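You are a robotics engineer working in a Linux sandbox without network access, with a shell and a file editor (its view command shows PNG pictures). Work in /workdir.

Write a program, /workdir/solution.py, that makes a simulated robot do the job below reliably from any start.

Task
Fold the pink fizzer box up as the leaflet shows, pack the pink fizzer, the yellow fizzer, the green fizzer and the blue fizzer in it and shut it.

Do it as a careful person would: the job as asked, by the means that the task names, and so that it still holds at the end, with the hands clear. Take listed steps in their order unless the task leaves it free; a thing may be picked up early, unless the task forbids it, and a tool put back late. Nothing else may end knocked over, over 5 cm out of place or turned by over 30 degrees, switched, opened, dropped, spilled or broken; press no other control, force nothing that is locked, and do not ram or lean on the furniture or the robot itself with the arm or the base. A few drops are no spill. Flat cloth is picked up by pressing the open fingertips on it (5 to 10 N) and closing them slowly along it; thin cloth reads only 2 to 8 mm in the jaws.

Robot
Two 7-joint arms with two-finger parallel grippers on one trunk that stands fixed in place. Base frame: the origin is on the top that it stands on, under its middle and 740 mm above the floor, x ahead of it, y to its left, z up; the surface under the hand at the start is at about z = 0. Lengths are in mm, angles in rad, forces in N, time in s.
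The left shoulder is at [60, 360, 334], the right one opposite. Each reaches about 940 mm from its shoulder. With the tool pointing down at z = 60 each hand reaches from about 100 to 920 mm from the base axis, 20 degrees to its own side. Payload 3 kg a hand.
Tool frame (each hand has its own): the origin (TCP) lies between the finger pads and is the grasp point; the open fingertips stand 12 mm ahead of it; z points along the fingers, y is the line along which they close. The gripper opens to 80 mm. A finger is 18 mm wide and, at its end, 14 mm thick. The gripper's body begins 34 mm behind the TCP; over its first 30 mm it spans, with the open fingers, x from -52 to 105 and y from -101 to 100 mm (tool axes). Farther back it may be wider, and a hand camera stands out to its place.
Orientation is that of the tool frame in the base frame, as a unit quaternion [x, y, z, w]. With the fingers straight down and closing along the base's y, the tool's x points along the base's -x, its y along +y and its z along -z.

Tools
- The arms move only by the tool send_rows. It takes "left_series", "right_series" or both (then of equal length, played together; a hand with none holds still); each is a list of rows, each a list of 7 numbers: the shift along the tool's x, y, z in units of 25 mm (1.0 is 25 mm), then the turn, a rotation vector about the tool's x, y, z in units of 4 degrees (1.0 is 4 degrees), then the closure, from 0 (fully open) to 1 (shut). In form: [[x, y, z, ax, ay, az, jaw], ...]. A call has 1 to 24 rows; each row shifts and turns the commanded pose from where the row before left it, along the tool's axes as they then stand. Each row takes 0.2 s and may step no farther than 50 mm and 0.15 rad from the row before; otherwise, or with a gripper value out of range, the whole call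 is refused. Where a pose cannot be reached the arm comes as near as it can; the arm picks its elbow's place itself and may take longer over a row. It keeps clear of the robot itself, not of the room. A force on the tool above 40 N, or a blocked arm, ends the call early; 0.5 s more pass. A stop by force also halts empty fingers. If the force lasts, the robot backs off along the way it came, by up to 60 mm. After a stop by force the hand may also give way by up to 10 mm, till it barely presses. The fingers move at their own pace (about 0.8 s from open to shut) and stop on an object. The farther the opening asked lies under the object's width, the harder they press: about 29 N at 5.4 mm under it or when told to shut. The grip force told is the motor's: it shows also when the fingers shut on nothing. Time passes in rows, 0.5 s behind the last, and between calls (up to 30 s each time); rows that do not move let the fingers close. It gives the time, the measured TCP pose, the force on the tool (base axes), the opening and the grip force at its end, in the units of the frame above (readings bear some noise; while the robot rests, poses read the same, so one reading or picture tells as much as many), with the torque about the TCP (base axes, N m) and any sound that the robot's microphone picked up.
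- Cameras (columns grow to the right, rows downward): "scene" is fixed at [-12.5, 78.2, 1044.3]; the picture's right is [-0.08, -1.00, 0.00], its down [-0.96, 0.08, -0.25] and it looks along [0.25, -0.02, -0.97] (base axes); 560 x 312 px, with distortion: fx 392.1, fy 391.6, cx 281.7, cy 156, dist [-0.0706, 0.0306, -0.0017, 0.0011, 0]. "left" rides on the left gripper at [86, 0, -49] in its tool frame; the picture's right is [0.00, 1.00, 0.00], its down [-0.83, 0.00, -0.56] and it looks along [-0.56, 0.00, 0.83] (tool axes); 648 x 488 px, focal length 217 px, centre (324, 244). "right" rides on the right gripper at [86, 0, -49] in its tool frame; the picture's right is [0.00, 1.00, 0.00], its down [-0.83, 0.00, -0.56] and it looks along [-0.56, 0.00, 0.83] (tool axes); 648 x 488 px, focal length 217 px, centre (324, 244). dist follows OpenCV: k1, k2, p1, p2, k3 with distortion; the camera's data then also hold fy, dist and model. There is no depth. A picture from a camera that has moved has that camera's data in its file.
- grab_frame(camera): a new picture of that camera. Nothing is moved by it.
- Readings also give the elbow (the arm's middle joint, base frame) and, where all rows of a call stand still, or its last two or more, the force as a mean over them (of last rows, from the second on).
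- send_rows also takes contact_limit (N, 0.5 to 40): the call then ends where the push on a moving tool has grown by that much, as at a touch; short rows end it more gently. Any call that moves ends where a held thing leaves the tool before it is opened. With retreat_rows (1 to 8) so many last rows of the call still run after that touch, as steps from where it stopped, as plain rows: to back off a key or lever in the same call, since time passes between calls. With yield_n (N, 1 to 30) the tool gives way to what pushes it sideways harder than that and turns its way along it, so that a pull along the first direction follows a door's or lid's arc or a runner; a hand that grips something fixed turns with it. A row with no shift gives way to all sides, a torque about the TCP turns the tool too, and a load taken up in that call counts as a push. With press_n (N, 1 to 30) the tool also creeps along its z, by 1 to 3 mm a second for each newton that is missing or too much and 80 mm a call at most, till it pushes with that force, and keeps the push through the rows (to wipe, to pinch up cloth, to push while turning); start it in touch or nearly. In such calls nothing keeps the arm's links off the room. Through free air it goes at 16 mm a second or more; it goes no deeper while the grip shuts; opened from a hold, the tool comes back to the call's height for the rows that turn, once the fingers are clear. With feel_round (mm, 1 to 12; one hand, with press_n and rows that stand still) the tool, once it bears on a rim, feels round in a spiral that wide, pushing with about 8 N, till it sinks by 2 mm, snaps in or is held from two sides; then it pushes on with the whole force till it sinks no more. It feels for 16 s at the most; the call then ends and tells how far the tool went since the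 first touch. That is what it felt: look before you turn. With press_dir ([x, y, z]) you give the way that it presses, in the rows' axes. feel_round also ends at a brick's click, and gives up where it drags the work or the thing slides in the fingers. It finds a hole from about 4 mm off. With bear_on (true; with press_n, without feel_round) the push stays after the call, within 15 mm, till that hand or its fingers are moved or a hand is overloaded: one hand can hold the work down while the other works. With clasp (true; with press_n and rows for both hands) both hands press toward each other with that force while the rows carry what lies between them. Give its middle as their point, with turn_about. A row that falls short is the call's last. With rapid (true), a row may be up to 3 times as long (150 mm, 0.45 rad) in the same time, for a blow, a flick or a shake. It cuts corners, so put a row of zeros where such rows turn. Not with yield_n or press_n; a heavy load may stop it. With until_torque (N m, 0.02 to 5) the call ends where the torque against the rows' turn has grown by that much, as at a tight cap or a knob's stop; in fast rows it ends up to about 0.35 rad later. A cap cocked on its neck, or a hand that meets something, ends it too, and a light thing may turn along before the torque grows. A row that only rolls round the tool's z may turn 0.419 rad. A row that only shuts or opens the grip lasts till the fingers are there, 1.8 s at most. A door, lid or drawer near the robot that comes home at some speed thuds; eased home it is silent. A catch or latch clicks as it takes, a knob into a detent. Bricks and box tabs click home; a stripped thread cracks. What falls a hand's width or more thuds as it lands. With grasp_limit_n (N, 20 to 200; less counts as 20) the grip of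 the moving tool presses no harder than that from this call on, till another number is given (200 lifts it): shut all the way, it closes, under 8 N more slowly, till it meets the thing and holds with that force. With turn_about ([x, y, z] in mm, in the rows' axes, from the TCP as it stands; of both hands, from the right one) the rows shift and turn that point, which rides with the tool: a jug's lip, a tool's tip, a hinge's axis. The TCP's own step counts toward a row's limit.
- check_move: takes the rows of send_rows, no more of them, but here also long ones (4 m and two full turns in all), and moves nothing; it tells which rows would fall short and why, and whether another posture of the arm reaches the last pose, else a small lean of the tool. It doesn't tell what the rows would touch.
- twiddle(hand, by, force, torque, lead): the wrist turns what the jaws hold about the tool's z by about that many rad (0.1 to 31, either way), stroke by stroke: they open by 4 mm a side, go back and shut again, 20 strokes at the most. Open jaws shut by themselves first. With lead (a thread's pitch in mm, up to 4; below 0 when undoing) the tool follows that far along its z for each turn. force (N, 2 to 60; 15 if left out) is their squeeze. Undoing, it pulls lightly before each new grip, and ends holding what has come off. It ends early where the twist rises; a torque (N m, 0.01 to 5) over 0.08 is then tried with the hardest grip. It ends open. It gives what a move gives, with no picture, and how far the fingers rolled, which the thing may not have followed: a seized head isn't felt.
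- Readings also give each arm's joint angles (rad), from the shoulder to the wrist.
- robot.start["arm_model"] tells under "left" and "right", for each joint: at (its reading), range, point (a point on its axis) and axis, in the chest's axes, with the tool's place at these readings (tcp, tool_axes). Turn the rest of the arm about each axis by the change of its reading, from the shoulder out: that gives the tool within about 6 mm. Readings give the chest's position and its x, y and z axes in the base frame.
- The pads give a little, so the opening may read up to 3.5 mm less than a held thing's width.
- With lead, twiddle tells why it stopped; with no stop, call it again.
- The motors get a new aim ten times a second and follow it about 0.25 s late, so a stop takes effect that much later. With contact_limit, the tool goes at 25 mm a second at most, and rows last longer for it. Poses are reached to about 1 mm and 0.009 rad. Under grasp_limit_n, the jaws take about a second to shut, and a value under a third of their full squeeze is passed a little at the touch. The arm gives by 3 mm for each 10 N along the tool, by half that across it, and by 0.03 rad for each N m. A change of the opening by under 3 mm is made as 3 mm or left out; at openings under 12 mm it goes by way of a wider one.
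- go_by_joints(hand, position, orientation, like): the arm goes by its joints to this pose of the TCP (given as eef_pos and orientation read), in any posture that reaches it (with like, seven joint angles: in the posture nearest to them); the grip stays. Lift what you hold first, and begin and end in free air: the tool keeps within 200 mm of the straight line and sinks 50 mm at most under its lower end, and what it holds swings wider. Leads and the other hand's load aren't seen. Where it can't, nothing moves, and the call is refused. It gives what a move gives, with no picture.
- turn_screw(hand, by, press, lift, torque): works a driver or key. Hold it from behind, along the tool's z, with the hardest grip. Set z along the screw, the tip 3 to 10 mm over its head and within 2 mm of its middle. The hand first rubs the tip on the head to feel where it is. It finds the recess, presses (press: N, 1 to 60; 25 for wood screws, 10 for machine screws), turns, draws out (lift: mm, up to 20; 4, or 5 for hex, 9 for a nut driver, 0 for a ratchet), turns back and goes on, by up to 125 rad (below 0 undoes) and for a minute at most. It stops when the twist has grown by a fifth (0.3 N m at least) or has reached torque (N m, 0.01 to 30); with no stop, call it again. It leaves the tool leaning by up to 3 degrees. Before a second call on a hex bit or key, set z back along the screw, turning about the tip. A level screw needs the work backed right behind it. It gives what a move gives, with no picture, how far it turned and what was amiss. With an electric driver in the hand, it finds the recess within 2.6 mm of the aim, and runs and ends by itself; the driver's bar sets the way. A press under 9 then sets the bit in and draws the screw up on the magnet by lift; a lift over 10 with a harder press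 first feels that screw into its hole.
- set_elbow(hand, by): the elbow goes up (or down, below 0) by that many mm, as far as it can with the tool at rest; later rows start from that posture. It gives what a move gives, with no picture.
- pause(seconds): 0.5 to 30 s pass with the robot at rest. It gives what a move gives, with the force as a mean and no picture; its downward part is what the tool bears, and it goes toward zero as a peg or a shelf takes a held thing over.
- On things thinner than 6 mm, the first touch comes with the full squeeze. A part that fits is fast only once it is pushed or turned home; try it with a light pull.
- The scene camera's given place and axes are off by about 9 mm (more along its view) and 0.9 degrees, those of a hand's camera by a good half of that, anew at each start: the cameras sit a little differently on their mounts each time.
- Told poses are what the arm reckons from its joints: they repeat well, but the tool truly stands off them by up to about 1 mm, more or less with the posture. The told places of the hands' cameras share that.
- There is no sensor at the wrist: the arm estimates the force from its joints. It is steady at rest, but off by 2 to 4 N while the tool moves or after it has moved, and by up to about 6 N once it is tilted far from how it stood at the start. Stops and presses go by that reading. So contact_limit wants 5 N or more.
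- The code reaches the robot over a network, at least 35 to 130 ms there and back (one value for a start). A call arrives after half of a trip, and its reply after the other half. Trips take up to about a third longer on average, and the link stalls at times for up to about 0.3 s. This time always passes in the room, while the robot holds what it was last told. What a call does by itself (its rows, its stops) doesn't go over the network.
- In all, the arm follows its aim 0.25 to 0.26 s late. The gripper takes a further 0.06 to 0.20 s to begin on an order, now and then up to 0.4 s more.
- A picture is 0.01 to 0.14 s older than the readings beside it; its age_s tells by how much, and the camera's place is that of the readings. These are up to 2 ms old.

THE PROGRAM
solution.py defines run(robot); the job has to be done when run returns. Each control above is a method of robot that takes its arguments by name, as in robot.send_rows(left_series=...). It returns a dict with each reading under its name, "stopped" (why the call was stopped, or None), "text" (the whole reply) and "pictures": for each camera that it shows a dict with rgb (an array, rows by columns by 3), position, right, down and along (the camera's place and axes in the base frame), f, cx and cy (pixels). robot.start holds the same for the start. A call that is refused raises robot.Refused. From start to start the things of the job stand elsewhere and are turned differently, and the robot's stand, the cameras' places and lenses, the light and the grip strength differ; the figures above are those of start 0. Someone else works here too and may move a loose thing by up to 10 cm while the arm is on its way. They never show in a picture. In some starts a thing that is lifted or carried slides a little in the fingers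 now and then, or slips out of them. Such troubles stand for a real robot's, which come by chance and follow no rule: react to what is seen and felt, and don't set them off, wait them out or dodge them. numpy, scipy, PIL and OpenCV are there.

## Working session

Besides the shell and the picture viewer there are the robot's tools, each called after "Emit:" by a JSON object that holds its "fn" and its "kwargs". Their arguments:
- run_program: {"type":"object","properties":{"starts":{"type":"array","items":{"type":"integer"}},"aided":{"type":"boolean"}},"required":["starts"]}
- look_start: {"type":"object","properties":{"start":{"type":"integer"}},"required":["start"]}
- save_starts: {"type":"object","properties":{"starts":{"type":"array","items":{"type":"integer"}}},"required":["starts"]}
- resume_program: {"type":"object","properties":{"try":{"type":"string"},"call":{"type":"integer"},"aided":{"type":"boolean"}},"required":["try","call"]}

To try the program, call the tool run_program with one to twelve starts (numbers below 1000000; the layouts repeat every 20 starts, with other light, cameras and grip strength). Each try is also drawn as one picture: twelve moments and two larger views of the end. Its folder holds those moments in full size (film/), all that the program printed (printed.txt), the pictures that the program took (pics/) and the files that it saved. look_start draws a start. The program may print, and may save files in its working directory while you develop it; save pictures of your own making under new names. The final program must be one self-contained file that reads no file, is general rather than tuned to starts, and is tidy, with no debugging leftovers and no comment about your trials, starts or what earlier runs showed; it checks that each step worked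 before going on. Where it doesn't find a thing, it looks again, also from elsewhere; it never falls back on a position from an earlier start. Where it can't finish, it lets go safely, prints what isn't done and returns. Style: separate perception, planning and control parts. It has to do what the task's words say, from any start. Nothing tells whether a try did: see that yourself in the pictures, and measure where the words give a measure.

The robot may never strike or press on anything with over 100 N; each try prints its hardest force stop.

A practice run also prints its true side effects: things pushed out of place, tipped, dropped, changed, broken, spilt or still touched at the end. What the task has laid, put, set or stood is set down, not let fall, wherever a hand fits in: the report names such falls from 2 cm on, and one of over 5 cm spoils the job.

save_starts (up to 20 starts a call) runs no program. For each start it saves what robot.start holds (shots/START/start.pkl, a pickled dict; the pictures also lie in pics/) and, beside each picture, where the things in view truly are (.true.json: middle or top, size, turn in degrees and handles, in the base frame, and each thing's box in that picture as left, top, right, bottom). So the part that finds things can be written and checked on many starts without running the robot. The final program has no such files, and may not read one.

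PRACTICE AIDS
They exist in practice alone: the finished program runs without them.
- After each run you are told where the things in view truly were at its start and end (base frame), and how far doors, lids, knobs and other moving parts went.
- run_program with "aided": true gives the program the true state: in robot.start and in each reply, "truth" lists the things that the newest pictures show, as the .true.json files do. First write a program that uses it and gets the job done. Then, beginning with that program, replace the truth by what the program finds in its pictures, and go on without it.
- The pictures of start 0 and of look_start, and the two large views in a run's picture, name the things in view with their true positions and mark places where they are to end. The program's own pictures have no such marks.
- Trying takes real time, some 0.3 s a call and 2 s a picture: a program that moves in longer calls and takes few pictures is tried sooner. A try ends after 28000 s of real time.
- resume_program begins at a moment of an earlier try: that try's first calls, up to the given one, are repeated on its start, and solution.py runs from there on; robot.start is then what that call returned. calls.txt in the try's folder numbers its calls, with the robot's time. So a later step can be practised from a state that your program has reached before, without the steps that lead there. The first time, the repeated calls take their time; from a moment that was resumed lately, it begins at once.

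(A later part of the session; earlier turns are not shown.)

```bash
cd /workdir && cat src/30_planning.py
```

```text
# ======================================================================================
# Planning: which hand does what and in which posture, and where the box should lie
# ======================================================================================

TRAVEL_HEIGHT = 250.0
WATCH = {"left": tool_at((350, 130, TRAVEL_HEIGHT), 90, -15),
         "right": tool_at((400, -220, TRAVEL_HEIGHT), -90, -15)}
SURVEY = [{hand: tool_at((x, y * side - 20, 340), camera * side, -18) for hand, side in OWN_SIDE.items()}
          for x, y, camera in ((400, 230, 180), (380, 190, 90), (410, 200, 10))]
ASIDE = {hand: tool_at((330, 330 * side, 400), 90 * side) for hand, side in OWN_SIDE.items()}
AWAY = {hand: tool_at((340, 640 * side, 400), 90 * side) for hand, side in OWN_SIDE.items()}

# Until the table has been seen, its far part counts as taken up to the leaflet's height.
UNSEEN = [(x, y, z) for y in range(-700, 800, 25) for x in range(500, 701, 25)
          for z in np.arange(LEAFLET[2], 600 if x == 700 else 270, 25)]


class Trouble(Exception):
    """A step could not be planned or did not go as planned."""


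def manners(spins=(0, 180), leans=(0,)):
    """Ways of holding the hand, turned and leant about its fingertips, that do the same work."""
    return [Pose((0, 0, TIP - 6.5 * abs(sind(lean))), turn(UP, spin) @ turn((0, 1, 0), lean))
            @ Pose((0, 0, -TIP)) for spin in spins for lean in leans]


def held(pose, manner):
    return (pose @ manner).opened(pose.width)


def entry_over(hand, pose, alone):
    """Where a hand travels to before it comes down to a pose."""
    if pose.p[2] >= TRAVEL_HEIGHT:
        return pose
    return pose.raised_to(TRAVEL_HEIGHT).moved(alone * np.clip(280 - pose.p[0], 0, 90), 25 * OWN_SIDE[hand])


@dataclass
class Role:
    """One hand's part in a step: its key poses, in a frame that is fixed to the box."""

    frame: Pose
    keys: list
    manners: list = field(default_factory=manners)
    hand_gap: float = 10.0      # how near this hand may come to the other hand


@dataclass
class Course:
    """One way for one arm to play a role."""

    hand: str
    manner: Pose
    entry: Pose
    posture: np.ndarray     # at the entry
    spheres: np.ndarray     # by pose: the entry, halfway down, then the role's keys
    merit: float


def goals_of(cast):
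    return {course.hand: (course.entry, course.posture) for course in cast}


def arm_gaps(first, second, hand_gap=np.inf):
    """The least gap between two arms for each pair of their sphere sets.

    The two hands themselves don't count as long as they stay `hand_gap` apart.
    """
    a, b = first.reshape(-1, 3), second.reshape(-1, 3)
    squares = (a * a).sum(1)[:, None] + (b * b).sum(1) - 2 * a @ b.T
    count, links = len(Arm.RADII), len(Arm.LINKS)
    gaps = np.sqrt(np.abs(squares)).reshape(-1, count, len(b) // count, count)
    gaps -= (Arm.RADII[:, None] + Arm.RADII)[:, None]
    hands = gaps[:, links:, :, links:]
    hands[hands > hand_gap] = np.inf
    return gaps.min(1).min(-1).reshape(first.shape[:-2] + second.shape[:-2])


class Planner:
    def __init__(self, start):
        self.arms = {hand: Arm(hand, start) for hand in HANDS}
        self.watching = {hand: self.easy_posture(hand, WATCH[hand]) for hand in HANDS}
        self.aside = {hand: self.easy_posture(hand, ASIDE[hand]) for hand in HANDS}
        self.failed = []        # courses that the robot could not follow
        self.set_obstacles(UNSEEN)

    def set_obstacles(self, points):
        """Takes the surface points of all that must not be touched; adds the trunk."""
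        self.obstacles = cKDTree(np.vstack([points, TRUNK]))
        self.idle = {hand: [replace(course, merit=course.merit - 60 * i)
                            for i, pose in enumerate((WATCH, ASIDE, AWAY))
                            for course in self.courses(hand, [pose[hand]], [Pose()])] for hand in HANDS}

    def clearance(self, spheres):
        distance = self.obstacles.query(spheres, distance_upper_bound=120)[0]
        return (distance - Arm.RADII).min(-1)

    def courses(self, hand, keys, choices, spare=0, alone=True):
        """The best ways for an arm to go through these poses, in any of these manners."""
        arm, entry = self.arms[hand], entry_over(hand, keys[0], alone)
        starts = []
        for manner in choices:
            if any(course.hand == hand and np.linalg.norm(course.entry.p - entry.p) < 20
                   and np.linalg.norm(spin_between(course.entry, held(entry, manner))) < 0.1
                   for course in self.failed):
                continue
            q = arm.postures(held(entry, manner), 90)
            q = q[(abs(q[:, 0] - 0.8) < 1.7) & (abs(q[:, 2]) < 1.3) & (abs(q[:, 4]) < 1.75)
                  & (arm.margin(q) > 0.22 + 0.02 * spare)]
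            starts += [(manner, posture) for posture in q[::1 + len(q) // 8]]
        if not starts:
            return []
        poses = [entry, Pose((entry.p + keys[0].p) / 2, entry.R)] + keys
        offsets = np.array([manner.p for manner, _ in starts])
        track = [np.array([posture for _, posture in starts])]
        for a, b in zip(poses, poses[1:]):
            track.append(arm.follow(track[-1], b.apply(offsets) - a.apply(offsets), spin_between(a, b)))
        track = np.array(track)
        spheres = arm.spheres(track).astype(np.float32)
        margin, room = arm.margin(track).min(0), self.clearance(spheres).min(0)
        heights = (spheres[..., 2] - Arm.RADII).min(0)
        good = ((margin > 0.12 + 0.07 * spare) & (room > 8 + 6 * spare)
                & (abs(np.diff(track, axis=0)).max((0, 2)) < 1.6) & (track[..., 3].min(0) > 0.85)
                & ((arm.slack(track) > 0.04) | (abs(track[..., 2]) < 0.9)).all(0)
                & (heights[:, :len(Arm.LINKS)].min(1) > 55) & (heights[:, :-2].min(1) > 5))
        merit = (100 * np.minimum(margin, 0.4) + 0.6 * np.minimum(room, 40)
                 + 100 * np.minimum(arm.slack(track).min(0), 0) - 8 * abs(track[..., [2, 4]]).max(0).sum(1))
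        return [Course(hand, manner, held(entry, manner), posture, spheres[:, i], merit[i])
                for i, (manner, posture) in enumerate(starts) if good[i]]

    def cast(self, frame, roles, spare=0):
        """Gives each role a hand and a posture. Returns the two hands' courses, or None.

        The higher `spare`, the more room has to be left to spare.
        """
        casts, hand_gap = [], min(role.hand_gap for role in roles)
        keys = [[frame @ role.frame @ key for key in role.keys] for role in roles]
        for hand in HANDS:
            if len(roles) > 1 and (keys[0][0].p[1] - keys[1][0].p[1]) * OWN_SIDE[hand] < -140:
                continue
            firsts = self.courses(hand, keys[0], roles[0].manners, spare, len(roles) == 1)
            seconds = firsts and (self.idle[OTHER[hand]] if len(roles) == 1 else
                                  self.courses(OTHER[hand], keys[1], roles[1].manners, spare, False))
            if not seconds:
                continue
            a, b = (np.array([course.spheres for course in courses]) for courses in (firsts, seconds))
            gaps = np.min([arm_gaps(a[:, i], b[:, i], hand_gap) for i in (0, 1, 2, -1)], 0)
            merit = np.add.outer(*([course.merit for course in courses] for courses in (firsts, seconds)))
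            hope = np.where(gaps < 12 + 8 * spare, -np.inf, merit + np.minimum(gaps, 70))
            for index in np.argsort(-hope, None)[:min(12, np.isfinite(hope).sum())]:
                i, j = np.unravel_index(index, hope.shape)
                gap = min(gaps[i, j], arm_gaps(a[i, 2:], b[j, 2:], hand_gap).min())
                if gap >= 12 + 8 * spare:
                    casts.append((merit[i, j] + min(gap, 70), (firsts[i], seconds[j])))
        for _, cast in sorted(casts, key=lambda entry: -entry[0])[:4]:
            if self.route(self.watching, goals_of(cast))[1] > 3:
                return cast
        return None

    def suits(self, box, step, spare):
        """Whether a step can be done where the box lies. If it can be had, the place should also
        leave the box room to give way, and be near the station before the first fold."""
        if spare > 0.7 and (self.obstacles.query(box.edge_points(10))[0].min() < 15
                            or max(box.folds.values()) < 10 and apart(box.place, step.station) > 150):
            return False
        return self.cast(box.frame, step.roles(box), spare) is not None

    def way_up(self, now, rises):
        """The shifts by which the hands best rise by so much, away from all that is near."""
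        sideways = np.array([0 * UP] + [length * heading(azimuth) for length in (35, 80)
                                        for azimuth in range(0, 360, 45)])
        shifts = {hand: sideways * (rises[hand] > 0) + rises[hand] * UP for hand in HANDS}
        postures = {hand: np.tile(now[hand], (len(sideways), 1)) for hand in HANDS}
        merit = -0.1 * np.add.outer(*[np.linalg.norm(sideways, axis=1)] * 2)
        for _ in range(4):
            spheres, room = [], []
            for hand, arm in self.arms.items():
                postures[hand] = arm.follow(postures[hand], shifts[hand] / 4)
                spheres.append(arm.spheres(postures[hand]))
                room.append(np.min([self.clearance(spheres[-1]), 200 * arm.margin(postures[hand]),
                                    20 + 200 * arm.slack(postures[hand])], 0))
            least = np.minimum(arm_gaps(*spheres), np.minimum.outer(*room))
            merit -= 0.1 * np.maximum(0, 35 - least) ** 2
        best = np.unravel_index(merit.argmax(), merit.shape)
        return {hand: shifts[hand][i] for hand, i in zip(HANDS, best)}

    def easy_posture(self, hand, pose):
        """The posture for a pose in free air with the elbow upright."""
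        q = self.arms[hand].postures(pose, 300)
        q = q[(abs(q[:, 0] - 0.8) < 1.9) & (self.arms[hand].margin(q) > 0.22)]
        if not len(q):
            raise Trouble("a pose is out of reach")
        return q[np.argmin(abs(q[:, 2]) + 0.3 * abs(q[:, 4]))]

    def route(self, now, goals, barred=()):
        """Orders the joint moves to `goals` (hand: pose and posture), stepping aside if need be.

        The first move is to none of the `barred` poses. Returns the moves and the least gap.
        """
        direct = [(hand, *goal) for hand, goal in goals.items()]
        aside = [(hand, ASIDE[hand], self.aside[hand]) for hand in goals]
        best = (), -np.inf
        for count in range(len(aside) + 1):
            for first, then in itertools.product(itertools.permutations(aside, count),
                                                 itertools.permutations(direct)):
                state, least = dict(now), -np.inf if (first + then)[0][1] in barred else np.inf
                for hand, _, posture in first + then:
                    swept = self.arms[hand].spheres(np.linspace(state[hand], posture, 16)[1:])
                    still = self.arms[OTHER[hand]].spheres(state[OTHER[hand]])
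                    least = min(least, arm_gaps(swept, still).min(), self.clearance(swept).min())
                    state[hand] = posture
                if least > best[1]:
                    best = first + then, least
            if best[1] > 8:
                break
        return best


def plan_grasps(planner, centre, around):
    """The best few grasps of a fizzer: within an arm's reach, and clear of the points around it."""
    around, rated = cKDTree(around), []
    fingers = [(0, sign * y, z) for sign in (1, -1) for y, z in ((36, TIP - 3), (42, -5), (48, -25))]
    for camera, lean in itertools.product(range(0, 360, 15), (0, 16, -16, -30)):
        grasp = tool_at(centre - (3.5 - 0.06 * abs(lean)) * UP, camera, lean, width=58)
        body = around.query(grasp.apply([bead for _, bead, _ in Arm.HAND[:-2]]))[0]
        room = min(around.query(grasp.apply(fingers))[0].min() - 10,
                   (body - Arm.RADII[len(Arm.LINKS):-2]).min() + 6)
        if room > -2:
            merits = [course.merit for hand in HANDS
                      for course in planner.courses(hand, [grasp.raised_to(60)], [Pose()])]
            if merits:
                rated.append((max(merits) + 6 * min(room, 7) - 0.8 * abs(lean), grasp.moved(z=2.5 * (room < 3))))
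    grasps = []
    for _, grasp in sorted(rated, key=lambda entry: -entry[0]):
        if all(grasp.R[:, 0] @ other.R[:, 0] < 0.7 for other in grasps):
            grasps.append(grasp)
    return grasps[:4]


class Floor:
    """The room that the blank has on the table, by its place (x, y, yaw)."""

    LOW, CELL, SHAPE = np.array([-200, -800, 0]), np.array([10, 10, 5]), (110, 170, 72)
    MARGIN = 22.0

    def __init__(self, obstacles, box):
        taken = np.zeros(self.SHAPE[:2], bool)
        cells = self.cells(obstacles[obstacles[:, 2] < 70])
        taken[cells[:2]] = True
        distance = ndimage.distance_transform_edt(~taken) * self.CELL[0]
        distance = np.pad(distance, 32)
        points = replace(box, x=0, y=0, yaw=0).edge_points(25)
        self.room = np.zeros(self.SHAPE, np.float32)
        for k in range(self.SHAPE[2]):
            shifts = np.unique(np.rint(points @ turn(UP, 5 * k)[:2].T / 10).astype(int) + 32, axis=0)
            self.room[..., k] = np.min([distance[i:i + self.SHAPE[0], j:j + self.SHAPE[1]]
                                        for i, j in shifts], 0)

    def cells(self, places):
        i, j, k = np.moveaxis(np.rint((places - self.LOW) / self.CELL).astype(int), -1, 0)
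        return i.clip(0, self.SHAPE[0] - 1), j.clip(0, self.SHAPE[1] - 1), k % self.SHAPE[2]

    def explore(self, place, station, ways, allowed, depth=6):
        """Searches breadth first where the blank gets by sliding along parts of the ways.

        It goes on from the places nearest to `station` and from a sample of the others.
        `ways` holds shifts in the blank's own frame, by way and stride; `allowed` tells which
        of them can be made first. Returns the places, how many slides each takes, and the
        way and stride of its first slide.
        """
        places, firsts, found = np.array([place], float), None, []
        seen = np.zeros(np.array(self.SHAPE) // 2, bool)
        for count in range(1, depth + 1):
            x, y, yaw = places.T[..., None, None]
            ends = np.stack([x + cosd(yaw) * ways[..., 0] - sind(yaw) * ways[..., 1],
                             y + sind(yaw) * ways[..., 0] + cosd(yaw) * ways[..., 1],
                             yaw + ways[..., 2]], -1)
            least = np.minimum(self.MARGIN, self.room[self.cells(places)])[:, None, None]
            clear = np.minimum.accumulate(self.room[self.cells(ends)] >= least, -1)
            clear &= (abs(ends[..., 0] - 360) < 160) & (abs(ends[..., 1]) < 330)
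            origin, way, stride = np.nonzero(clear & allowed if count == 1 else clear)
            order = np.argsort(stride, kind="stable")
            places = ends[origin, way, stride][order]
            firsts = (np.c_[way, stride] if count == 1 else firsts[origin])[order]
            cells = np.ravel_multi_index(np.array(self.cells(places)) // 2, seen.shape)
            cells, index = np.unique(cells, return_index=True)
            index = index[~seen.flat[cells]]
            seen.flat[cells] = True
            places, firsts = places[index], firsts[index]
            found.append((places, np.full(len(places), count), firsts))
            order, beam = np.argsort(apart(places, station)), 200000 // allowed.size
            order = np.r_[order[:beam], order[beam::1 + len(order) // beam]]
            places, firsts = places[order], firsts[order]
        return map(np.concatenate, zip(*found))


def plan_slide(planner, box, steps, slides, spare, patience):
    """The first slide toward a place where the arms have room for one of the steps.

    It tries so many places at the most, beginning at the steps' station.
    """
    floor = Floor(planner.obstacles.data, box)
    spots = {slide.spot: replace(slide, way=np.zeros((1, 3))) for slide in slides}
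    spots = [spot for spot, slide in spots.items() if planner.cast(box.frame, slide.roles(box))]
    slides = [slide for slide in slides if slide.spot in spots]
    if not slides:
        raise Trouble("no hand gets at the box")
    ways = np.array([slide.way for slide in slides])
    allowed = np.ones(ways.shape[:2], bool)
    cramped = [box.place]

    def roomy(place):
        if apart(cramped, place).min() < 12 + 0.25 * len(cramped) or len(cramped) > patience:
            return False
        if any(planner.suits(box.placed(place), step, spare) for step in steps):
            return True
        cramped.append(place)
        return False

    for _ in range(40):
        places, counts, firsts = floor.explore(box.place, steps[0].station, ways, allowed)
        cost = 70 * counts + 0.25 * apart(places, box.place) + apart(places, steps[0].station)
        clear = floor.room[floor.cells(places)] >= floor.MARGIN
        best = next((i for i in np.argsort(cost) if clear[i] and roomy(places[i])), None)
        if best is None:
            break
        way, stride = firsts[best]
        slide = replace(slides[way], way=ways[way, :stride + 1])
        log('   slide',way,stride,'to',places[best],'in',counts[best],'tested',len(cramped))  # DEV
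        if planner.cast(box.frame, slide.roles(box)):
            return slide
        allowed[way, stride // 2:] = False
    raise Trouble("no place was found where the arms have room")



def plan_move(planner, box, steps, slides):
    """One of the steps, or else a slide of the box that makes room for them."""
    for spare, patience in ((0.8, 40), (0, 300)):
        for step in steps:
            if planner.suits(box, step, spare):
                return step
        for kind in slides:
            with suppress(Trouble):
                return plan_slide(planner, box, steps, kind.choices(box), spare + 0.6, patience)
    raise Trouble("no place was found where the arms have room")
```

```bash
cd /workdir && cat src/40_control.py; sed -n 1,330p src/50_steps.py
```

```text
# ======================================================================================
# Control: the two hands, driven by poses
# ======================================================================================

STIFFNESS = 2.6     # N for each mm by which a hand is aimed into what it touches


class Halted(Trouble):
    """A move ended early."""


def row_between(start, goal):
    """The row that takes a hand from one aim to the next."""
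    return np.r_[(goal.p - start.p) @ start.R / 25, np.degrees(spin_between(start, goal)) @ start.R / 4,
                 np.clip(1 - goal.width / WIDE, 0, 1)].tolist()


class Drive:
    """Turns poses in the base frame into the robot's calls and keeps its readings."""

    def __init__(self, robot):
        self.robot, self.reading, self.heard = robot, robot.start, ""
        self.aims = {hand: self.pose(hand) for hand in HANDS}

    def pose(self, hand):
        return Pose(self.reading[f"{hand}_eef_pos"],
                    Rotation.from_quat(self.reading[f"{hand}_orientation"]).as_matrix(),
                    self.reading[f"{hand}_width"])

    def postures(self):
        return {hand: np.array(self.reading[f"{hand}_joint angles"]) for hand in HANDS}

    def picture(self, camera):
        return self.robot.grab_frame(camera=camera)["pictures"][camera]

    def move(self, paths, step=40.0, despite=("blocked",), **options):
        """Takes each hand through its poses, `step` mm a row, and goes on `despite` some stops."""
        aims, restarts = self._subdivide(paths, step), 0
        while aims:
            batch = [dict(self.aims)] + aims[:24]
            self.aims.update(batch[-1])
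            try:
                self._call(self.robot.send_rows, **options,
                           **{f"{hand}_series": [row_between(a[hand], b[hand]) for a, b in zip(batch, batch[1:])]
                              for hand in paths})
                aims = aims[24:]
            except Halted as halt:
                row, restarts = re.match(r"stopped in row (\d+)", str(halt)), restarts + 1
                if not row or restarts > 2 or not any(words in str(halt) for words in despite):
                    raise
                aims = self._subdivide({hand: [aim[hand] for aim in aims[int(row[1]) - 1:]]
                                        for hand in paths}, step)

    def _subdivide(self, paths, step):
        """The hands' aims row by row; they keep in step with each other."""
        aims = [self.aims]
        for goals in zip(*paths.values()):
            legs = [(hand, aims[-1][hand], goal, spin_between(aims[-1][hand], goal))
                    for hand, goal in zip(paths, goals)]
            count = int(np.ceil(max(max(np.linalg.norm(goal.p - start.p) / step, np.linalg.norm(spin) / 0.13, 1)
                                    for _, start, goal, spin in legs) - 1e-6))
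            for part in np.arange(1, count + 1) / count:
                aims.append({hand: Pose(start.p + part * (goal.p - start.p),
                                        Rotation.from_rotvec(part * spin).as_matrix() @ start.R,
                                        start.width if goal.width is None else goal.width)
                             for hand, start, goal, spin in legs})
        return aims[1:]

    def by_joints(self, hand, pose, posture):
        if abs(self.postures()[hand] - posture).max() > 0.02:
            self.aims[hand] = pose.opened(self.aims[hand].width)
            self._call(self.robot.go_by_joints, hand=hand, position=pose.p.tolist(),
                       orientation=Rotation.from_matrix(pose.R).as_quat().tolist(),
                       like=posture.tolist())

    def wait(self, seconds):
        self._call(self.robot.pause, seconds=seconds)

    def _call(self, control, **arguments):
        try:
            self.reading = control(**arguments)
            self.heard += self.reading["text"]
            reason = self.reading["stopped"]
            reason = next((line for line in self.reading["text"].splitlines() if "out of reach" in line), reason)
        except self.robot.Refused as refusal:
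            reason = f"refused: {refusal}"
        if reason:
            for hand in HANDS:
                self.aims[hand] = self.pose(hand).opened(self.aims[hand].width)
            raise Halted(reason)


@dataclass(eq=False)
class Hand:
    """A hand as a step sees it: in the frame of its role, whatever the manner in which it is held."""

    drive: Drive
    name: str
    frame: Pose
    manner: Pose

    def outward(self, pose):
        return held(self.frame @ pose, self.manner)

    def inward(self, pose):
        return held(self.frame.inverse() @ pose, self.manner.inverse())

    @property
    def aim(self):
        return self.inward(self.drive.aims[self.name])

    @property
    def pose(self):
        return self.inward(self.drive.pose(self.name))

    @property
    def force(self):
        return self.frame.R.T @ self.drive.reading[f"{self.name}_ft_force"]

    def go(self, *poses, **options):
        together({self: poses}, **options)

    def grip(self, width):
        self.go(self.aim.opened(width))

    def touch(self, pose):
        """Goes toward a pose until something bears the hand."""
        try:
            self.go(pose, step=2, contact_limit=6)
        except Halted as halt:
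            if "left the tool" in str(halt):
                raise

    def press(self, pose, force):
        """Comes down to a pose in touch and bears on it."""
        self.go(pose.moved(z=14), step=25)
        idle = self.force[2]
        self.go(pose.moved(z=-0.6 * force / STIFFNESS), step=3)
        missing = force - (self.force[2] - idle)
        if missing > 0.85 * force:
            raise Trouble("the hand found nothing to bear on")
        self.go(self.aim.moved(z=-missing / STIFFNESS), step=2)


def together(paths, **options):
    drive = next(iter(paths)).drive
    drive.move({hand.name: [hand.outward(pose) for pose in poses]
                for hand, poses in paths.items()}, **options)


# ======================================================================================
# The steps. Each tells whether it is due and what should come of it, gives the hands'
# roles and plays them. Poses are in the frame of a crease: x along the flat panel, z up.
# ======================================================================================

SETTING_TIME = 9.0      # s; a fold that is held this long springs back less


def pad_at(x, z, roll=3.0, width=WIDE):
    """The outer finger's pad at a point, facing the crease."""
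    return tool_at((x, 0, z), 90, 0, roll, width, (0, width / 2, TIP))


def back_at(x, z, roll=0.0, width=WIDE):
    """The inner finger's back at a point, facing the crease."""
    return tool_at((x, 0, z), 90, 0, roll, width, (0, -width / 2 - FINGER, TIP))


def flanks_at(x, z, lean=14.0, width=60.0):
    """The flanks of both fingertips at a point, facing the crease."""
    return tool_at((x, 0, z), 0, lean, 0, width, (-9, 0, TIP - 2.5))


def finger_at(x, y, z, lean):
    """The flank of one fingertip at a point, facing the crease; the hand is off to that side."""
    return tool_at((x, y, z), 0, lean, 0, WIDE, (-9, np.sign(y) * (WIDE + FINGER) / 2, TIP - 2.5))


def set_down(hand, pose):
    """Comes to a pose at the table from outside the blank, without scraping."""
    over = pose.moved(z=3)
    hand.go(over.moved(x=10, z=1), over, over, pose, step=3)


def pinch_at(y, pitch=0.0, width=0.0):
    """Both pads on an upright wall."""
    return tool_at((0, y, 16), 90, pitch, 0, width)


def take_wall(hand, pinch):
    """Comes down astride a leaning wall and pinches it upright."""
    astride = pinch.moved(x=6).opened(54)
    hand.go(astride.raised_to(75), astride, step=20)
    hand.go(pinch.opened(16), pinch.opened(16))
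    hand.grip(0)
    if not 0.5 < hand.pose.width < 6:
        raise Trouble("the wall is not in the fingers")


def leave_wall(hand):
    hand.grip(24)
    hand.go(hand.aim.moved(x=6).opened(54), hand.aim.moved(x=6, z=4).opened(54), step=4)


@dataclass(eq=False)
class Shove:
    """Slides the flat blank along a way, with one pad against a spot of its edge."""

    spot: Pose
    way: np.ndarray
    title = "shoving the blank to where the arms have room"
    SPOTS = ([(125, y, 0) for y in (-55, -15, 20, 54)] + [(123, 88, 0), (123, -92, 0)]
             + [(112, 178, 0), (112, 220, 0), (0, 290, 90), (45, 290, 90), (0, -167, -90),
                (45, -170, -90), (99, -128, -90)])

    @classmethod
    def choices(cls, box):
        """For each spot that lies flat, the way that the blank takes when it is pushed inward there."""
        centre, gyration, stride = np.array([0.0, 54.0, 0.0]), 145.0, 12.0
        shoves, edges = [], cKDTree(box.placed((0, 0, 0)).edge_points(2))
        for x, y, azimuth in cls.SPOTS + [(-x, y, 180 - a) for x, y, a in cls.SPOTS if x]:
            spot = on_table(x, y, azimuth)
            inward = -heading(azimuth)
            lever = np.cross(spot.p - centre, inward)[2]
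            advance = stride / (1 + (lever / gyration) ** 2)
            spin = np.degrees(advance * lever / gyration**2)
            middle, way = centre, []
            for yaw in spin * np.arange(1, 23):
                middle = middle + turn(UP, yaw - spin / 2) @ inward * advance
                way.append([*(middle - turn(UP, yaw) @ centre)[:2], yaw])
            if edges.query(spot.p)[0] < 4.5:
                shoves.append(cls(spot, np.array(way)))
        return shoves

    def outcome(self, box):
        return box.slid(self.way[-1])

    @property
    def stroke(self):
        return [on_table(*place) @ self.spot @ pad_at(0, 1.0) for place in self.way]

    def roles(self, box):
        stroke = self.stroke
        return [Role(Pose(), [self.spot @ pad_at(8, 14), stroke[len(stroke) // 2], stroke[-1]])]

    def play(self, box, hand):
        hand.go(self.spot @ pad_at(8, 14), step=25)
        hand.go(self.spot @ pad_at(6, 1.0), step=3)
        hand.go(*self.stroke, step=7)
        st('  shoved', hand)  # DEV
        hand.go(self.stroke[-1] @ Pose((0, 5, -2)))


@dataclass(eq=False)
class Drag:
    """Slides the box along a way by one of its raised sides."""

    spot: str
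    way: np.ndarray
    title = "dragging the box to where the arms have room"

    @classmethod
    def choices(cls, box):
        sides = [f"{word} side" for word in HANDS if box.folds[f"{word} side"] > 50]
        shifts = np.array([shift for shift in itertools.product(range(-2, 3), repeat=3)
                           if np.gcd.reduce(shift) == 1])
        shifts = shifts / np.linalg.norm(shifts, axis=1)[:, None] * (18, 18, 6)
        return [cls(side, np.outer(np.arange(1, 17), shift)) for side in sides for shift in shifts]

    def outcome(self, box):
        return box.slid(self.way[-1])

    @property
    def pinch(self):
        return pinch_at(25 if self.spot == "right side" else -25)

    @property
    def stroke(self):
        frame = BLANK[self.spot].frame
        return [frame.inverse() @ on_table(*place) @ frame @ self.pinch for place in self.way]

    def roles(self, box):
        stroke = self.stroke
        return [Role(BLANK[self.spot].frame, [self.pinch, stroke[len(stroke) // 2], stroke[-1]])]

    def play(self, box, hand):
        take_wall(hand, self.pinch)
        hand.go(*[pose.moved(z=2) for pose in self.stroke], self.stroke[-1])
        st('  dragged', hand)  # DEV
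        hand.frame = hand.frame @ self.stroke[-1] @ self.pinch.inverse()
        leave_wall(hand)


class FoldAgainstStop:
    """Folds an outer panel far over, while the other hand stops the blank's opposite edge.

    Nothing fits under a flat panel. So a pad is first pushed hard against its edge and
    draws it up by friction, while the other finger keeps the rest down. That leaves the
    edge high enough for the pad to get behind it and to take it round the crease.
    """

    PUSH, BEAR = 28.0, 4.0
    FLAT, STARTED, PRISE, HALFWAY = 7.0, 14.0, 32.0, 52.0

    def __init__(self, name, opposite, angles, station):
        """`angles` tells how far to fold, where the panel should then stay, and how much will do."""
        self.name, self.opposite, self.length, self.station = name, opposite, BLANK[name].length, station
        self.overfold, self.staying, self.enough = angles
        self.title = f"folding the {name} up"

    def outcome(self, box):
        return box.folded({self.name: self.staying if box.folds[self.opposite] >= self.STARTED else 21.0})

    def due(self, box, tries):
        folds = box.folds
        if any(folds[name] > 25 for name in CREASES if BLANK[name].parent == self.name):
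            return False
        if folds[self.opposite] < self.STARTED:
            return folds[self.name] < self.STARTED
        return folds[self.name] < self.enough - 3 * max(0, tries - 2)

    def prising(self, angle, reach=0.0, level=0.0):
        """The pad against the cut edge of the panel when that is bent by `angle`."""
        roll = -np.degrees((self.length * sind(min(angle, 25)) - CARD) / (WIDE + FINGER))
        return pad_at(self.length * cosd(angle) + reach, level + self.length * sind(angle), roll)

    def folding(self, angle):
        """The pad behind the panel's edge; it is aimed deeper by what the arms give."""
        roll = np.interp(angle, (70, 135), (5, 20))
        give = np.interp(angle, (25, 50, 125, 150), (18, 10, 7, 0))
        slope = min(90 - roll, 90) if angle < 90 - roll else angle
        x = self.length * cosd(angle) + CARD / 2 * sind(angle) - 9 * cosd(slope)
        z = self.length * sind(angle) + CARD / 2 * (1 - cosd(angle)) - 9 * sind(slope)
        return pad_at(x - give, max(z, 2.5), roll, 40)

    def stopping(self, box):
        """The other hand above its place, as a stop while prising, and while folding."""
        panel, opposite, fold = BLANK[self.name], BLANK[self.opposite], box.folds[self.opposite]
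        if fold > 35:
            return [flanks_at(opposite.length * cosd(min(fold, 70)) + 14, 16),
                    flanks_at(4, 6.5, 4), flanks_at(4, 9)]
        span = np.linalg.norm(panel.frame.p - opposite.frame.p) + self.length + opposite.length
        edge = opposite.length * (cosd(fold) + 0.38 * sind(fold))
        place = back_at(edge + 2, -1.3 if fold < self.STARTED else 2, -1,
                        np.clip(2 * (275 - span), 16, WIDE))
        return [place.moved(x=14, z=14), place, place]

    def roles(self, box):
        above, firm, leaning = self.stopping(box)
        worker = Role(BLANK[self.name].frame, [self.folding(max(box.folds[self.name], 12)).moved(x=30, z=12),
                                               self.folding(90), self.folding(self.overfold)],
                      manners(leans=(0, -18, 18)))
        stop = Role(BLANK[self.opposite].frame, [above, leaning],
                    manners([0] if box.folds[self.opposite] > 35 else [0, 180]), hand_gap=-40)
        if box.folds[self.name] < self.FLAT:
            worker.keys[:1] = self.prising(0, 12, 14), self.prising(self.PRISE)
            worker.manners = manners()
            stop.keys.insert(1, firm)
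        return [worker, stop]

    def play(self, box, worker, stop):
        above, firm, leaning = self.stopping(box)
        together({worker: self.roles(box)[0].keys[:1], stop: [above]}, step=20)
        if box.folds[self.name] < self.FLAT:
            self.prise(worker, stop, firm)
        set_down(stop, leaning)
        start = max(box.folds[self.name], 12)
        end = self.overfold if box.folds[self.opposite] >= self.STARTED else self.HALFWAY
        arc = [self.folding(angle) for angle in np.arange(end, start - 3, -7)]
        worker.go(self.folding(start).moved(x=30, z=12), self.folding(start).moved(x=26), step=4)
        worker.go(*arc[::-1], step=6)
        if end == self.overfold:
            worker.drive.wait(SETTING_TIME)
        st('  fold', worker, stop, pt=(0, 20, 12))  # DEV
        worker.go(*arc[:len(arc) // 2], arc[len(arc) // 2].moved(x=15), step=12)
        stop.go(leaning.moved(z=5), leaning.moved(z=5), above)

    def prise(self, hand, stop, place):
        for drift in (0, 2, 4):
            set_down(stop, place)
            hand.go(self.prising(0, 9 + drift, 4), self.prising(0, 8 + drift, -1.5), step=3)
            level, reach = hand.pose.apply((0, WIDE / 2, TIP))[2], -14.0
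            for _ in range(6):
                hand.go(self.prising(0, reach, level - self.BEAR / STIFFNESS), step=1.5)
                if hand.force[0] > self.PUSH - 3:
                    break
                reach -= min(8.0, 2 * (self.PUSH - hand.force[0]) / STIFFNESS)
                level -= 0.7 * (self.BEAR - hand.force[2]) / STIFFNESS
            st('  push %.0f %.1f' % (reach, level), hand, pt=(0, WIDE / 2, 12))  # DEV
            hand.go(*[self.prising(angle, reach, level) for angle in np.linspace(0, 24, 14)])
            st('  up', hand, pt=(0, WIDE / 2, 12))  # DEV
            gripping = hand.force[0] > 8
            hand.go(*[self.prising(angle, reach, level) for angle in np.linspace(26, self.PRISE, 4)])
            st('  up', hand, pt=(0, WIDE / 2, 12))  # DEV
            stop.go(place.moved(z=3), step=2)
            hand.go(self.prising(self.PRISE, 8, 12), step=4)
            st('  prised')  # DEV
            if gripping:
                return
        raise Trouble(f"the {self.name} slipped off the pad")


class FoldEar:
    """Sweeps an ear in with shut fingers, while the other hand holds the far end down.

    The hand turns with the ear. The fingers' sloping backs would tilt the side inward and
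    dig the ear's corner into the blank; their flanks don't.
    """

    station = (320, -160, 188)

    def __init__(self, name, spot):
        self.name, self.title = name, f"turning the {name} in"
        self.hold = Role(Pose(), [tool_at((*spot, CARD), width=WIDE)], manners((0, 90, 180, 270), (-18, 18)))
        self.overfold, self.staying, self.enough = (136, 85, 74) if "front" in name else (143, 90, 86)

    @classmethod
    def choices(cls):
        return [cls(name, (x * np.sign(BLANK[name].crease[0]), y)) for name in CREASES if "ear" in name
                for x, y in ((-45, 227), (0, 199) if "front" in name else (-25, -112))]

    def outcome(self, box):
        return box.folded({self.name: self.staying})

    def due(self, box, tries):
        return box.folds[self.name] < self.enough - 3 * tries

    def sweep(self, box):
        ear, poses = BLANK[self.name], []
        mirror = np.array([*np.sign(ear.crease), 1])
        for angle in np.linspace(-16, self.overfold, 22):
            side = box.folds[ear.parent] + np.interp(angle, (0, 20, 60), (0, 4, -2))
            radius, height = (np.interp(angle, (40, 110), ends) for ends in ((42, 35), (13, 21)))
            root = np.array([81.5 + 38 * cosd(side), 70.7, height])
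            point = root + radius * heading(90 + angle) + 15 * heading(angle)
            x, y, _ = heading(np.clip(angle, 5, 65)) * mirror
            poses.append(tool_at(point * mirror, np.degrees(np.arctan2(y, x)), width=0))
        return poses

    def roles(self, box):
        return [Role(Pose(), self.sweep(box)[::7]), self.hold]

    def play(self, box, worker, holder):
        holder.press(*self.hold.keys, 16)
        sweep = self.sweep(box)
        worker.go(sweep[0].raised_to(75), *sweep, step=25)
        worker.drive.wait(SETTING_TIME)
        st('  ear', worker, holder)  # DEV
        worker.go(*sweep[:10:-2])


class RaiseWall:
    """One hand lifts the box by a side, so that the other gets under the far end of a wall's strip."""

    LIFT = 28.0

    def __init__(self, name, word):
        self.name, self.side, self.title = name, f"{word} side", f"raising the {name}"
        self.front, sign = name == "front wall", 1 if word == "right" else -1
        if self.front:
            self.strip, self.end, self.aside, self.run_up = 92.0, 70.0, 52 * sign, 20.0
            self.pinch, self.station = pinch_at(45 * sign, 8 * sign), (325, -205, 180)
        else:
            self.strip, self.end, self.aside, self.run_up = 181.0, 95.0, -45 * sign, 46.0
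            self.pinch, self.station = pinch_at(-10 * sign, -15 * sign), (335, -130, 185)

    def outcome(self, box):
        return box.folded({self.name: 31} if self.front else {self.name: 41, "lid": 8})

    def due(self, box, tries):
        return box.folds[self.name] < (14 if self.front else 24)

    def under(self, angle):
        x, z = self.strip * cosd(angle) - 8, max(9.5, self.strip * sind(angle) - 9)
        if self.front:
            return flanks_at(x, z, 20, 10).moved(y=self.aside)
        upright = np.interp(angle, (25, 85), (0, 1))
        return finger_at(x + 9 * upright, self.aside, z + 2 - 21 * upright, 27)

    def roles(self, box):
```

```bash
cd /workdir && sed -n 331,610p src/50_steps.py
```

```text
        return [Role(BLANK[self.name].frame,
                     [self.under(0).moved(x=self.run_up), self.under(self.end / 2), self.under(self.end)]),
                Role(BLANK[self.side].frame, [self.pinch])]

    def play(self, box, worker, holder):
        take_wall(holder, self.pinch)
        ready = self.under(0).moved(x=self.run_up)
        together({holder: [self.pinch.moved(z=self.LIFT)], worker: [ready.moved(z=12)]}, step=12)
        worker.go(ready, self.under(0), step=5)
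        arc = [self.under(angle) for angle in np.linspace(np.degrees(34 / self.strip), self.end, 14)]
        together({holder: [self.pinch], worker: arc[:1]}, step=4)
        worker.go(*arc)
        if not self.front:
            worker.drive.wait(SETTING_TIME)
        st('  raised', worker, holder)  # DEV
        worker.go(*[pose.moved(x=10) for pose in arc[::-1]])
        leave_wall(holder)


class RollFront:
    """Stands the front wall up, rolls the inner wall over the ears and clicks its tabs home.

    The other hand keeps one side upright, or else the ears would stand too high.
    """

    title = "rolling the front wall over"
    STRIP = 92.0
    station = (342, -205, 174)

    def __init__(self, word):
        self.side, self.sign = f"{word} side", 1 if word == "right" else -1

    def outcome(self, box):
        return box.folded({name: 90 for name in CREASES if "side" in name or "front" in name}
                          | {"wall top": 86, "inner wall": 94})

    def due(self, box, tries):
        folds = box.folds
        return folds["front wall"] < 80 or folds["wall top"] + folds["inner wall"] < 160

    def raising(self, angle):
        height = CARD / 2 + self.STRIP * sind(angle)
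        return back_at(self.STRIP * cosd(angle) - 2, max(14, height - 10), 20,
                       np.interp(angle, (45, 85), (0, 44)))

    @staticmethod
    def tipping(angle):
        radius = np.interp(angle, (20, 75), (41, 36))
        return back_at(-radius * sind(angle), 45 + radius * cosd(angle), 20, 44)

    @staticmethod
    def tucking(dip):
        """The outer pad on the front wall, the inner one on the inner wall."""
        radius, roll = np.interp(dip, (0, 30), (30, 37)), np.interp(dip, (0, 45), (15, 0))
        x = -7 - radius * cosd(dip) - CARD / 2 * sind(dip)
        width = (2 - x) / cosd(roll)
        return tool_at((x, 0, max(16, 44.5 - radius * sind(dip))), 90, 0, roll, width,
                       (0, -width / 2, TIP))

    PINCH, RIDGE = pinch_at(0).moved(x=-3.5), tool_at((-6, 0, HEIGHT), 90, width=0)

    def roles(self, box):
        start = min(box.folds["front wall"], 80)
        return [Role(BLANK["front wall"].frame @ Pose((0, -52 * self.sign, 0)),
                     [self.raising(start).moved(x=16), self.tucking(15), self.tucking(45), self.PINCH],
                     manners(leans=(0, 12)) + manners([90 + 90 * self.sign], [-12])),
                Role(BLANK[self.side].frame, [pinch_at(45 * self.sign, 8 * self.sign)])]

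    def play(self, box, worker, holder):
        start = min(box.folds["front wall"], 80)
        take_wall(holder, self.roles(box)[1].keys[0])
        if box.folds["wall top"] + box.folds["inner wall"] < 60:
            worker.go(self.raising(start).moved(x=16, z=10), self.raising(start).moved(x=12), step=12)
            worker.go(*[self.raising(angle) for angle in np.arange(start, 100, 4)], step=8)
            worker.go(*[self.tipping(angle) for angle in range(20, 91, 5)], step=5)
        else:
            worker.go(self.tucking(0).moved(x=8 + 43 * cosd(start), z=2), self.tucking(0), step=5)
        st('  tipped', worker, holder)  # DEV
        for dip in range(15, 91, 15):
            with suppress(Halted):
                worker.go(self.tucking(dip - 7), self.tucking(dip), step=3, despite=["left the tool"])
        worker.go(self.PINCH)
        leave_wall(holder)
        self.latch(worker)

    def latch(self, hand):
        """The pads hold the tabs over their slots and rub the inner wall down."""
        hand.drive.heard = ""
        for _ in range(3):
            hand.go(self.PINCH.moved(z=-2))
            hand.grip(6.5)
            st('  tucked', hand)  # DEV
            for _ in range(5):
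                if "click" not in hand.drive.heard and hand.force[2] < 26:
                    hand.go(hand.aim.moved(z=-3), step=1)
            st('  rubbed', hand)  # DEV
            hand.go(hand.pose.opened(6.5))
            hand.grip(30)
            hand.go(self.RIDGE.moved(z=14).opened(30))
            hand.grip(0)
            hand.press(self.RIDGE, 20)
            st('  pressed', hand)  # DEV
            hand.go(self.RIDGE.moved(z=14))
            if "click" in hand.drive.heard:
                return
            hand.grip(44)
            hand.go(self.PINCH.moved(x=-12).opened(44), step=10)
            hand.go(self.PINCH, step=4)
        raise Trouble("the tabs did not click home")


class Pack:
    """Takes a fizzer by its rim and sets it down in the box.

    The hand leans where it doesn't reach the fizzer otherwise; the box's floor levels it again.
    """

    SLOTS = np.array([(30, 28), (-30, 28), (30, -22), (-30, -22)])
    station = (320, -90, 192)
    CARRY = 80.0

    def __init__(self, eyes, colour, grasp, slot):
        self.eyes, self.colour, self.grasp, self.slot = eyes, colour, grasp, slot
        self.title = f"packing the {colour} fizzer"

    @classmethod
    def misplaced(cls, eyes):
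        """The fizzers that lie in the box, but in the way of the lid or of those still to come."""
        places = {colour: eyes.box.frame.inverse().apply(centre)[:2]
                  for colour, centre in eyes.fizzers.items() if eyes.box.holds(centre)}
        return [colour for colour, place in places.items() if abs(place[0]) > 49 or not -39 < place[1] < 46
                or len(places) < len(COLOURS) and (abs(place - cls.SLOTS.mean(0)) < (17, 15)).any()]

    @classmethod
    def choices(cls, eyes, planner, colour):
        """In the box the fingers stand diagonally, between the other fizzers."""
        box, others = eyes.box, [centre for name, centre in eyes.fizzers.items() if name != colour]
        walls = [point * (1, 1, part) for point in box.edge_points(6) if point[2] < 50 for part in (0.3, 0.6, 1)]
        around = np.vstack([eyes.tray_rim, walls, box.edge_points(6)]
                           + [ring(centre + 6 * UP, FIZZER_RADIUS) for centre in others])
        slots = np.vstack([cls.SLOTS + outward * np.sign(cls.SLOTS) for outward in (0, 4, 8, 12)])
        x, y = slots[np.minimum(cKDTree(box.frame.inverse().apply(others)[:, :2]).query(slots)[0], 47).argmax()]
        return [cls(eyes, colour, grasp, tool_at((x, y, CARD + 5), slant * np.sign(x) - 90, width=0))
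                for grasp in plan_grasps(planner, eyes.fizzers[colour], around)
                for slant in (-38, 38)[:1 + (y < 0)]]

    def outcome(self, box):
        return box

    def keys(self, box):
        """The way leads in over the front wall, clear of the raised lid."""
        place, lifted = box.frame @ self.slot, self.grasp.raised_to(self.CARRY).opened(0)
        x, y, _ = box.frame.inverse().apply(lifted.p)
        ahead = lifted.moved(*box.frame.R[:, 1] * -max(y, 0) * (abs(x) > 80))
        return [self.grasp, lifted, ahead, place.raised_to(self.CARRY), place]

    def roles(self, box):
        return [Role(box.frame.inverse(), [key.raised_to(60) for key in self.keys(box)], manners([0]))]

    def play(self, box, hand):
        _, lifted, ahead, over, place = self.keys(box)
        origin = self.pick(hand)
        try:
            hand.go(lifted, ahead, over, step=20)
            hand.go(place.moved(z=24), step=12)
            st('  over', hand)  # DEV
            hand.touch(place.moved(z=-9))
            st('  set', hand)  # DEV
            if hand.pose.p[2] > place.p[2] + 11 or not self.in_fingers(hand):
                raise Trouble(f"the {self.colour} fizzer did not get to the box's floor")
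        except Trouble:
            if self.in_fingers(hand):
                with suppress(Halted):
                    hand.go(hand.aim.raised_to(self.CARRY), lifted, origin.moved(z=24), step=20)
                hand.touch(hand.aim.moved(z=TIP - hand.aim.p[2]))
                self.release(hand)
            raise
        self.release(hand)

    @staticmethod
    def in_fingers(hand):
        return abs(hand.pose.width - 2 * FIZZER_RADIUS) < 10

    def pick(self, hand):
        """Looks again from close by, and grips the fizzer. Returns where."""
        centre = self.eyes.sight([self.eyes.view(hand.name, hand.drive.picture(hand.name))], self.colour)
        del self.eyes.fizzers[self.colour]
        if centre is None or np.linalg.norm((centre - self.grasp.p)[:2]) > 12:
            raise Trouble(f"the {self.colour} fizzer is no longer where it was")
        grasp = self.grasp.moved(*(centre - self.grasp.p)[:2])
        hand.go(grasp.moved(z=28), step=20)
        hand.go(grasp, contact_limit=10)
        st('  down', hand)  # DEV
        hand.grip(0)
        st('  gripped', hand)  # DEV
        if not self.in_fingers(hand):
            hand.grip(grasp.width)
            raise Trouble(f"the {self.colour} fizzer is not in the fingers")
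        return hand.aim

    def release(self, hand):
        hand.go(hand.pose.opened(0))
        hand.grip(51)
        hand.go(hand.aim.raised_to(self.CARRY), step=10)


class Shut:
    """One hand brings the lid over from behind; the other holds the box, then tucks the flap in.

    It is the flap, springing against the inner wall, that keeps the lid shut.
    """

    title = "shutting the lid"
    station = (310, -90, 195)

    def __init__(self, word):
        self.sign = 1 if word == "right" else -1

    def outcome(self, box):
        return box.folded({"back wall": 87, "lid": 93, "lid flap": 86, "left lid wing": 93, "right lid wing": 93})

    def due(self, box, tries):
        return box.folds["back wall"] + box.folds["lid"] < 174

    @staticmethod
    def pushing(slope):
        """A finger's back on the outside of the lid."""
        wall, radius = min(slope - 8, 90), np.interp(slope, (50, 95, 140), (130, 104, 96))
        return back_at(43 * cosd(wall) + radius * cosd(slope) + CARD / 2 * sind(slope),
                       43 * sind(wall) + radius * sind(slope) + CARD / 2 * (1 - cosd(slope)), 30)

    @staticmethod
    def cupping(gape, squeeze=0.0):
        """One pad behind the back wall, the other finger on the lid."""
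        return pad_at(CARD / 2 - squeeze, 36, gape + 6.5)

    def guiding(self, x, z):
        return finger_at(x, 52 * self.sign, z, 32)

    def roles(self, box):
        slope = min(box.folds["back wall"] + box.folds["lid"], 140)
        return [Role(BLANK["back wall"].frame @ Pose((0, -52 * self.sign, 0)),
                     [self.pushing(slope - 8).moved(x=25), self.pushing(110), self.cupping(24),
                      self.cupping(0)]),
                Role(BLANK["front wall"].frame, [self.guiding(-16, 56), self.guiding(30, 105)],
                     manners([0]), hand_gap=-60)]

    def play(self, box, closer, guide):
        slope = min(box.folds["back wall"] + box.folds["lid"], 140)
        guide.press(self.guiding(-16, 56), 16)
        st('  held', guide)  # DEV
        closer.go(*[self.pushing(angle) for angle in np.arange(slope - 8, 141, 4)], step=20)
        closer.drive.picture(closer.name)  # DEV
        st('  over', closer, guide)  # DEV
        guide.go(self.guiding(-16, 62), self.guiding(38, 64), self.guiding(38, 108), step=14)
        closer.go(self.pushing(146), self.cupping(30, -3), self.cupping(22), step=6)
        st('  cupped', closer, guide)  # DEV
        together({guide: [self.guiding(6, 100), self.guiding(-2, 78), self.guiding(-14, 69)],
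                  closer: [self.cupping(22), self.cupping(22), self.cupping(21, 3)]}, step=6)
        st('  flap', closer, guide)  # DEV
        together({guide: [self.guiding(-15, 62)], closer: [self.cupping(17, 4)]}, step=2)
        st('  flap', closer, guide)  # DEV
        together({guide: [self.guiding(-14, 58)], closer: [self.cupping(11, 4)]}, step=1.5)
        st('  flap', closer, guide)  # DEV
        together({guide: [self.guiding(10, 60)], closer: [self.cupping(10)]}, step=4)
        st('  in', closer, guide)  # DEV
        guide.go(self.guiding(10, 34), self.guiding(1.5, 34), step=8)
        for gape in (5, 0, -4):
            closer.go(self.cupping(gape, 3), step=1.5)
            st('  gape%d' % gape, closer, guide)  # DEV
        closer.drive.wait(SETTING_TIME)
        together({guide: [self.guiding(20, 40)], closer: [self.cupping(4, -8).moved(z=15)]}, step=3)
        st('  free', closer, guide)  # DEV
```

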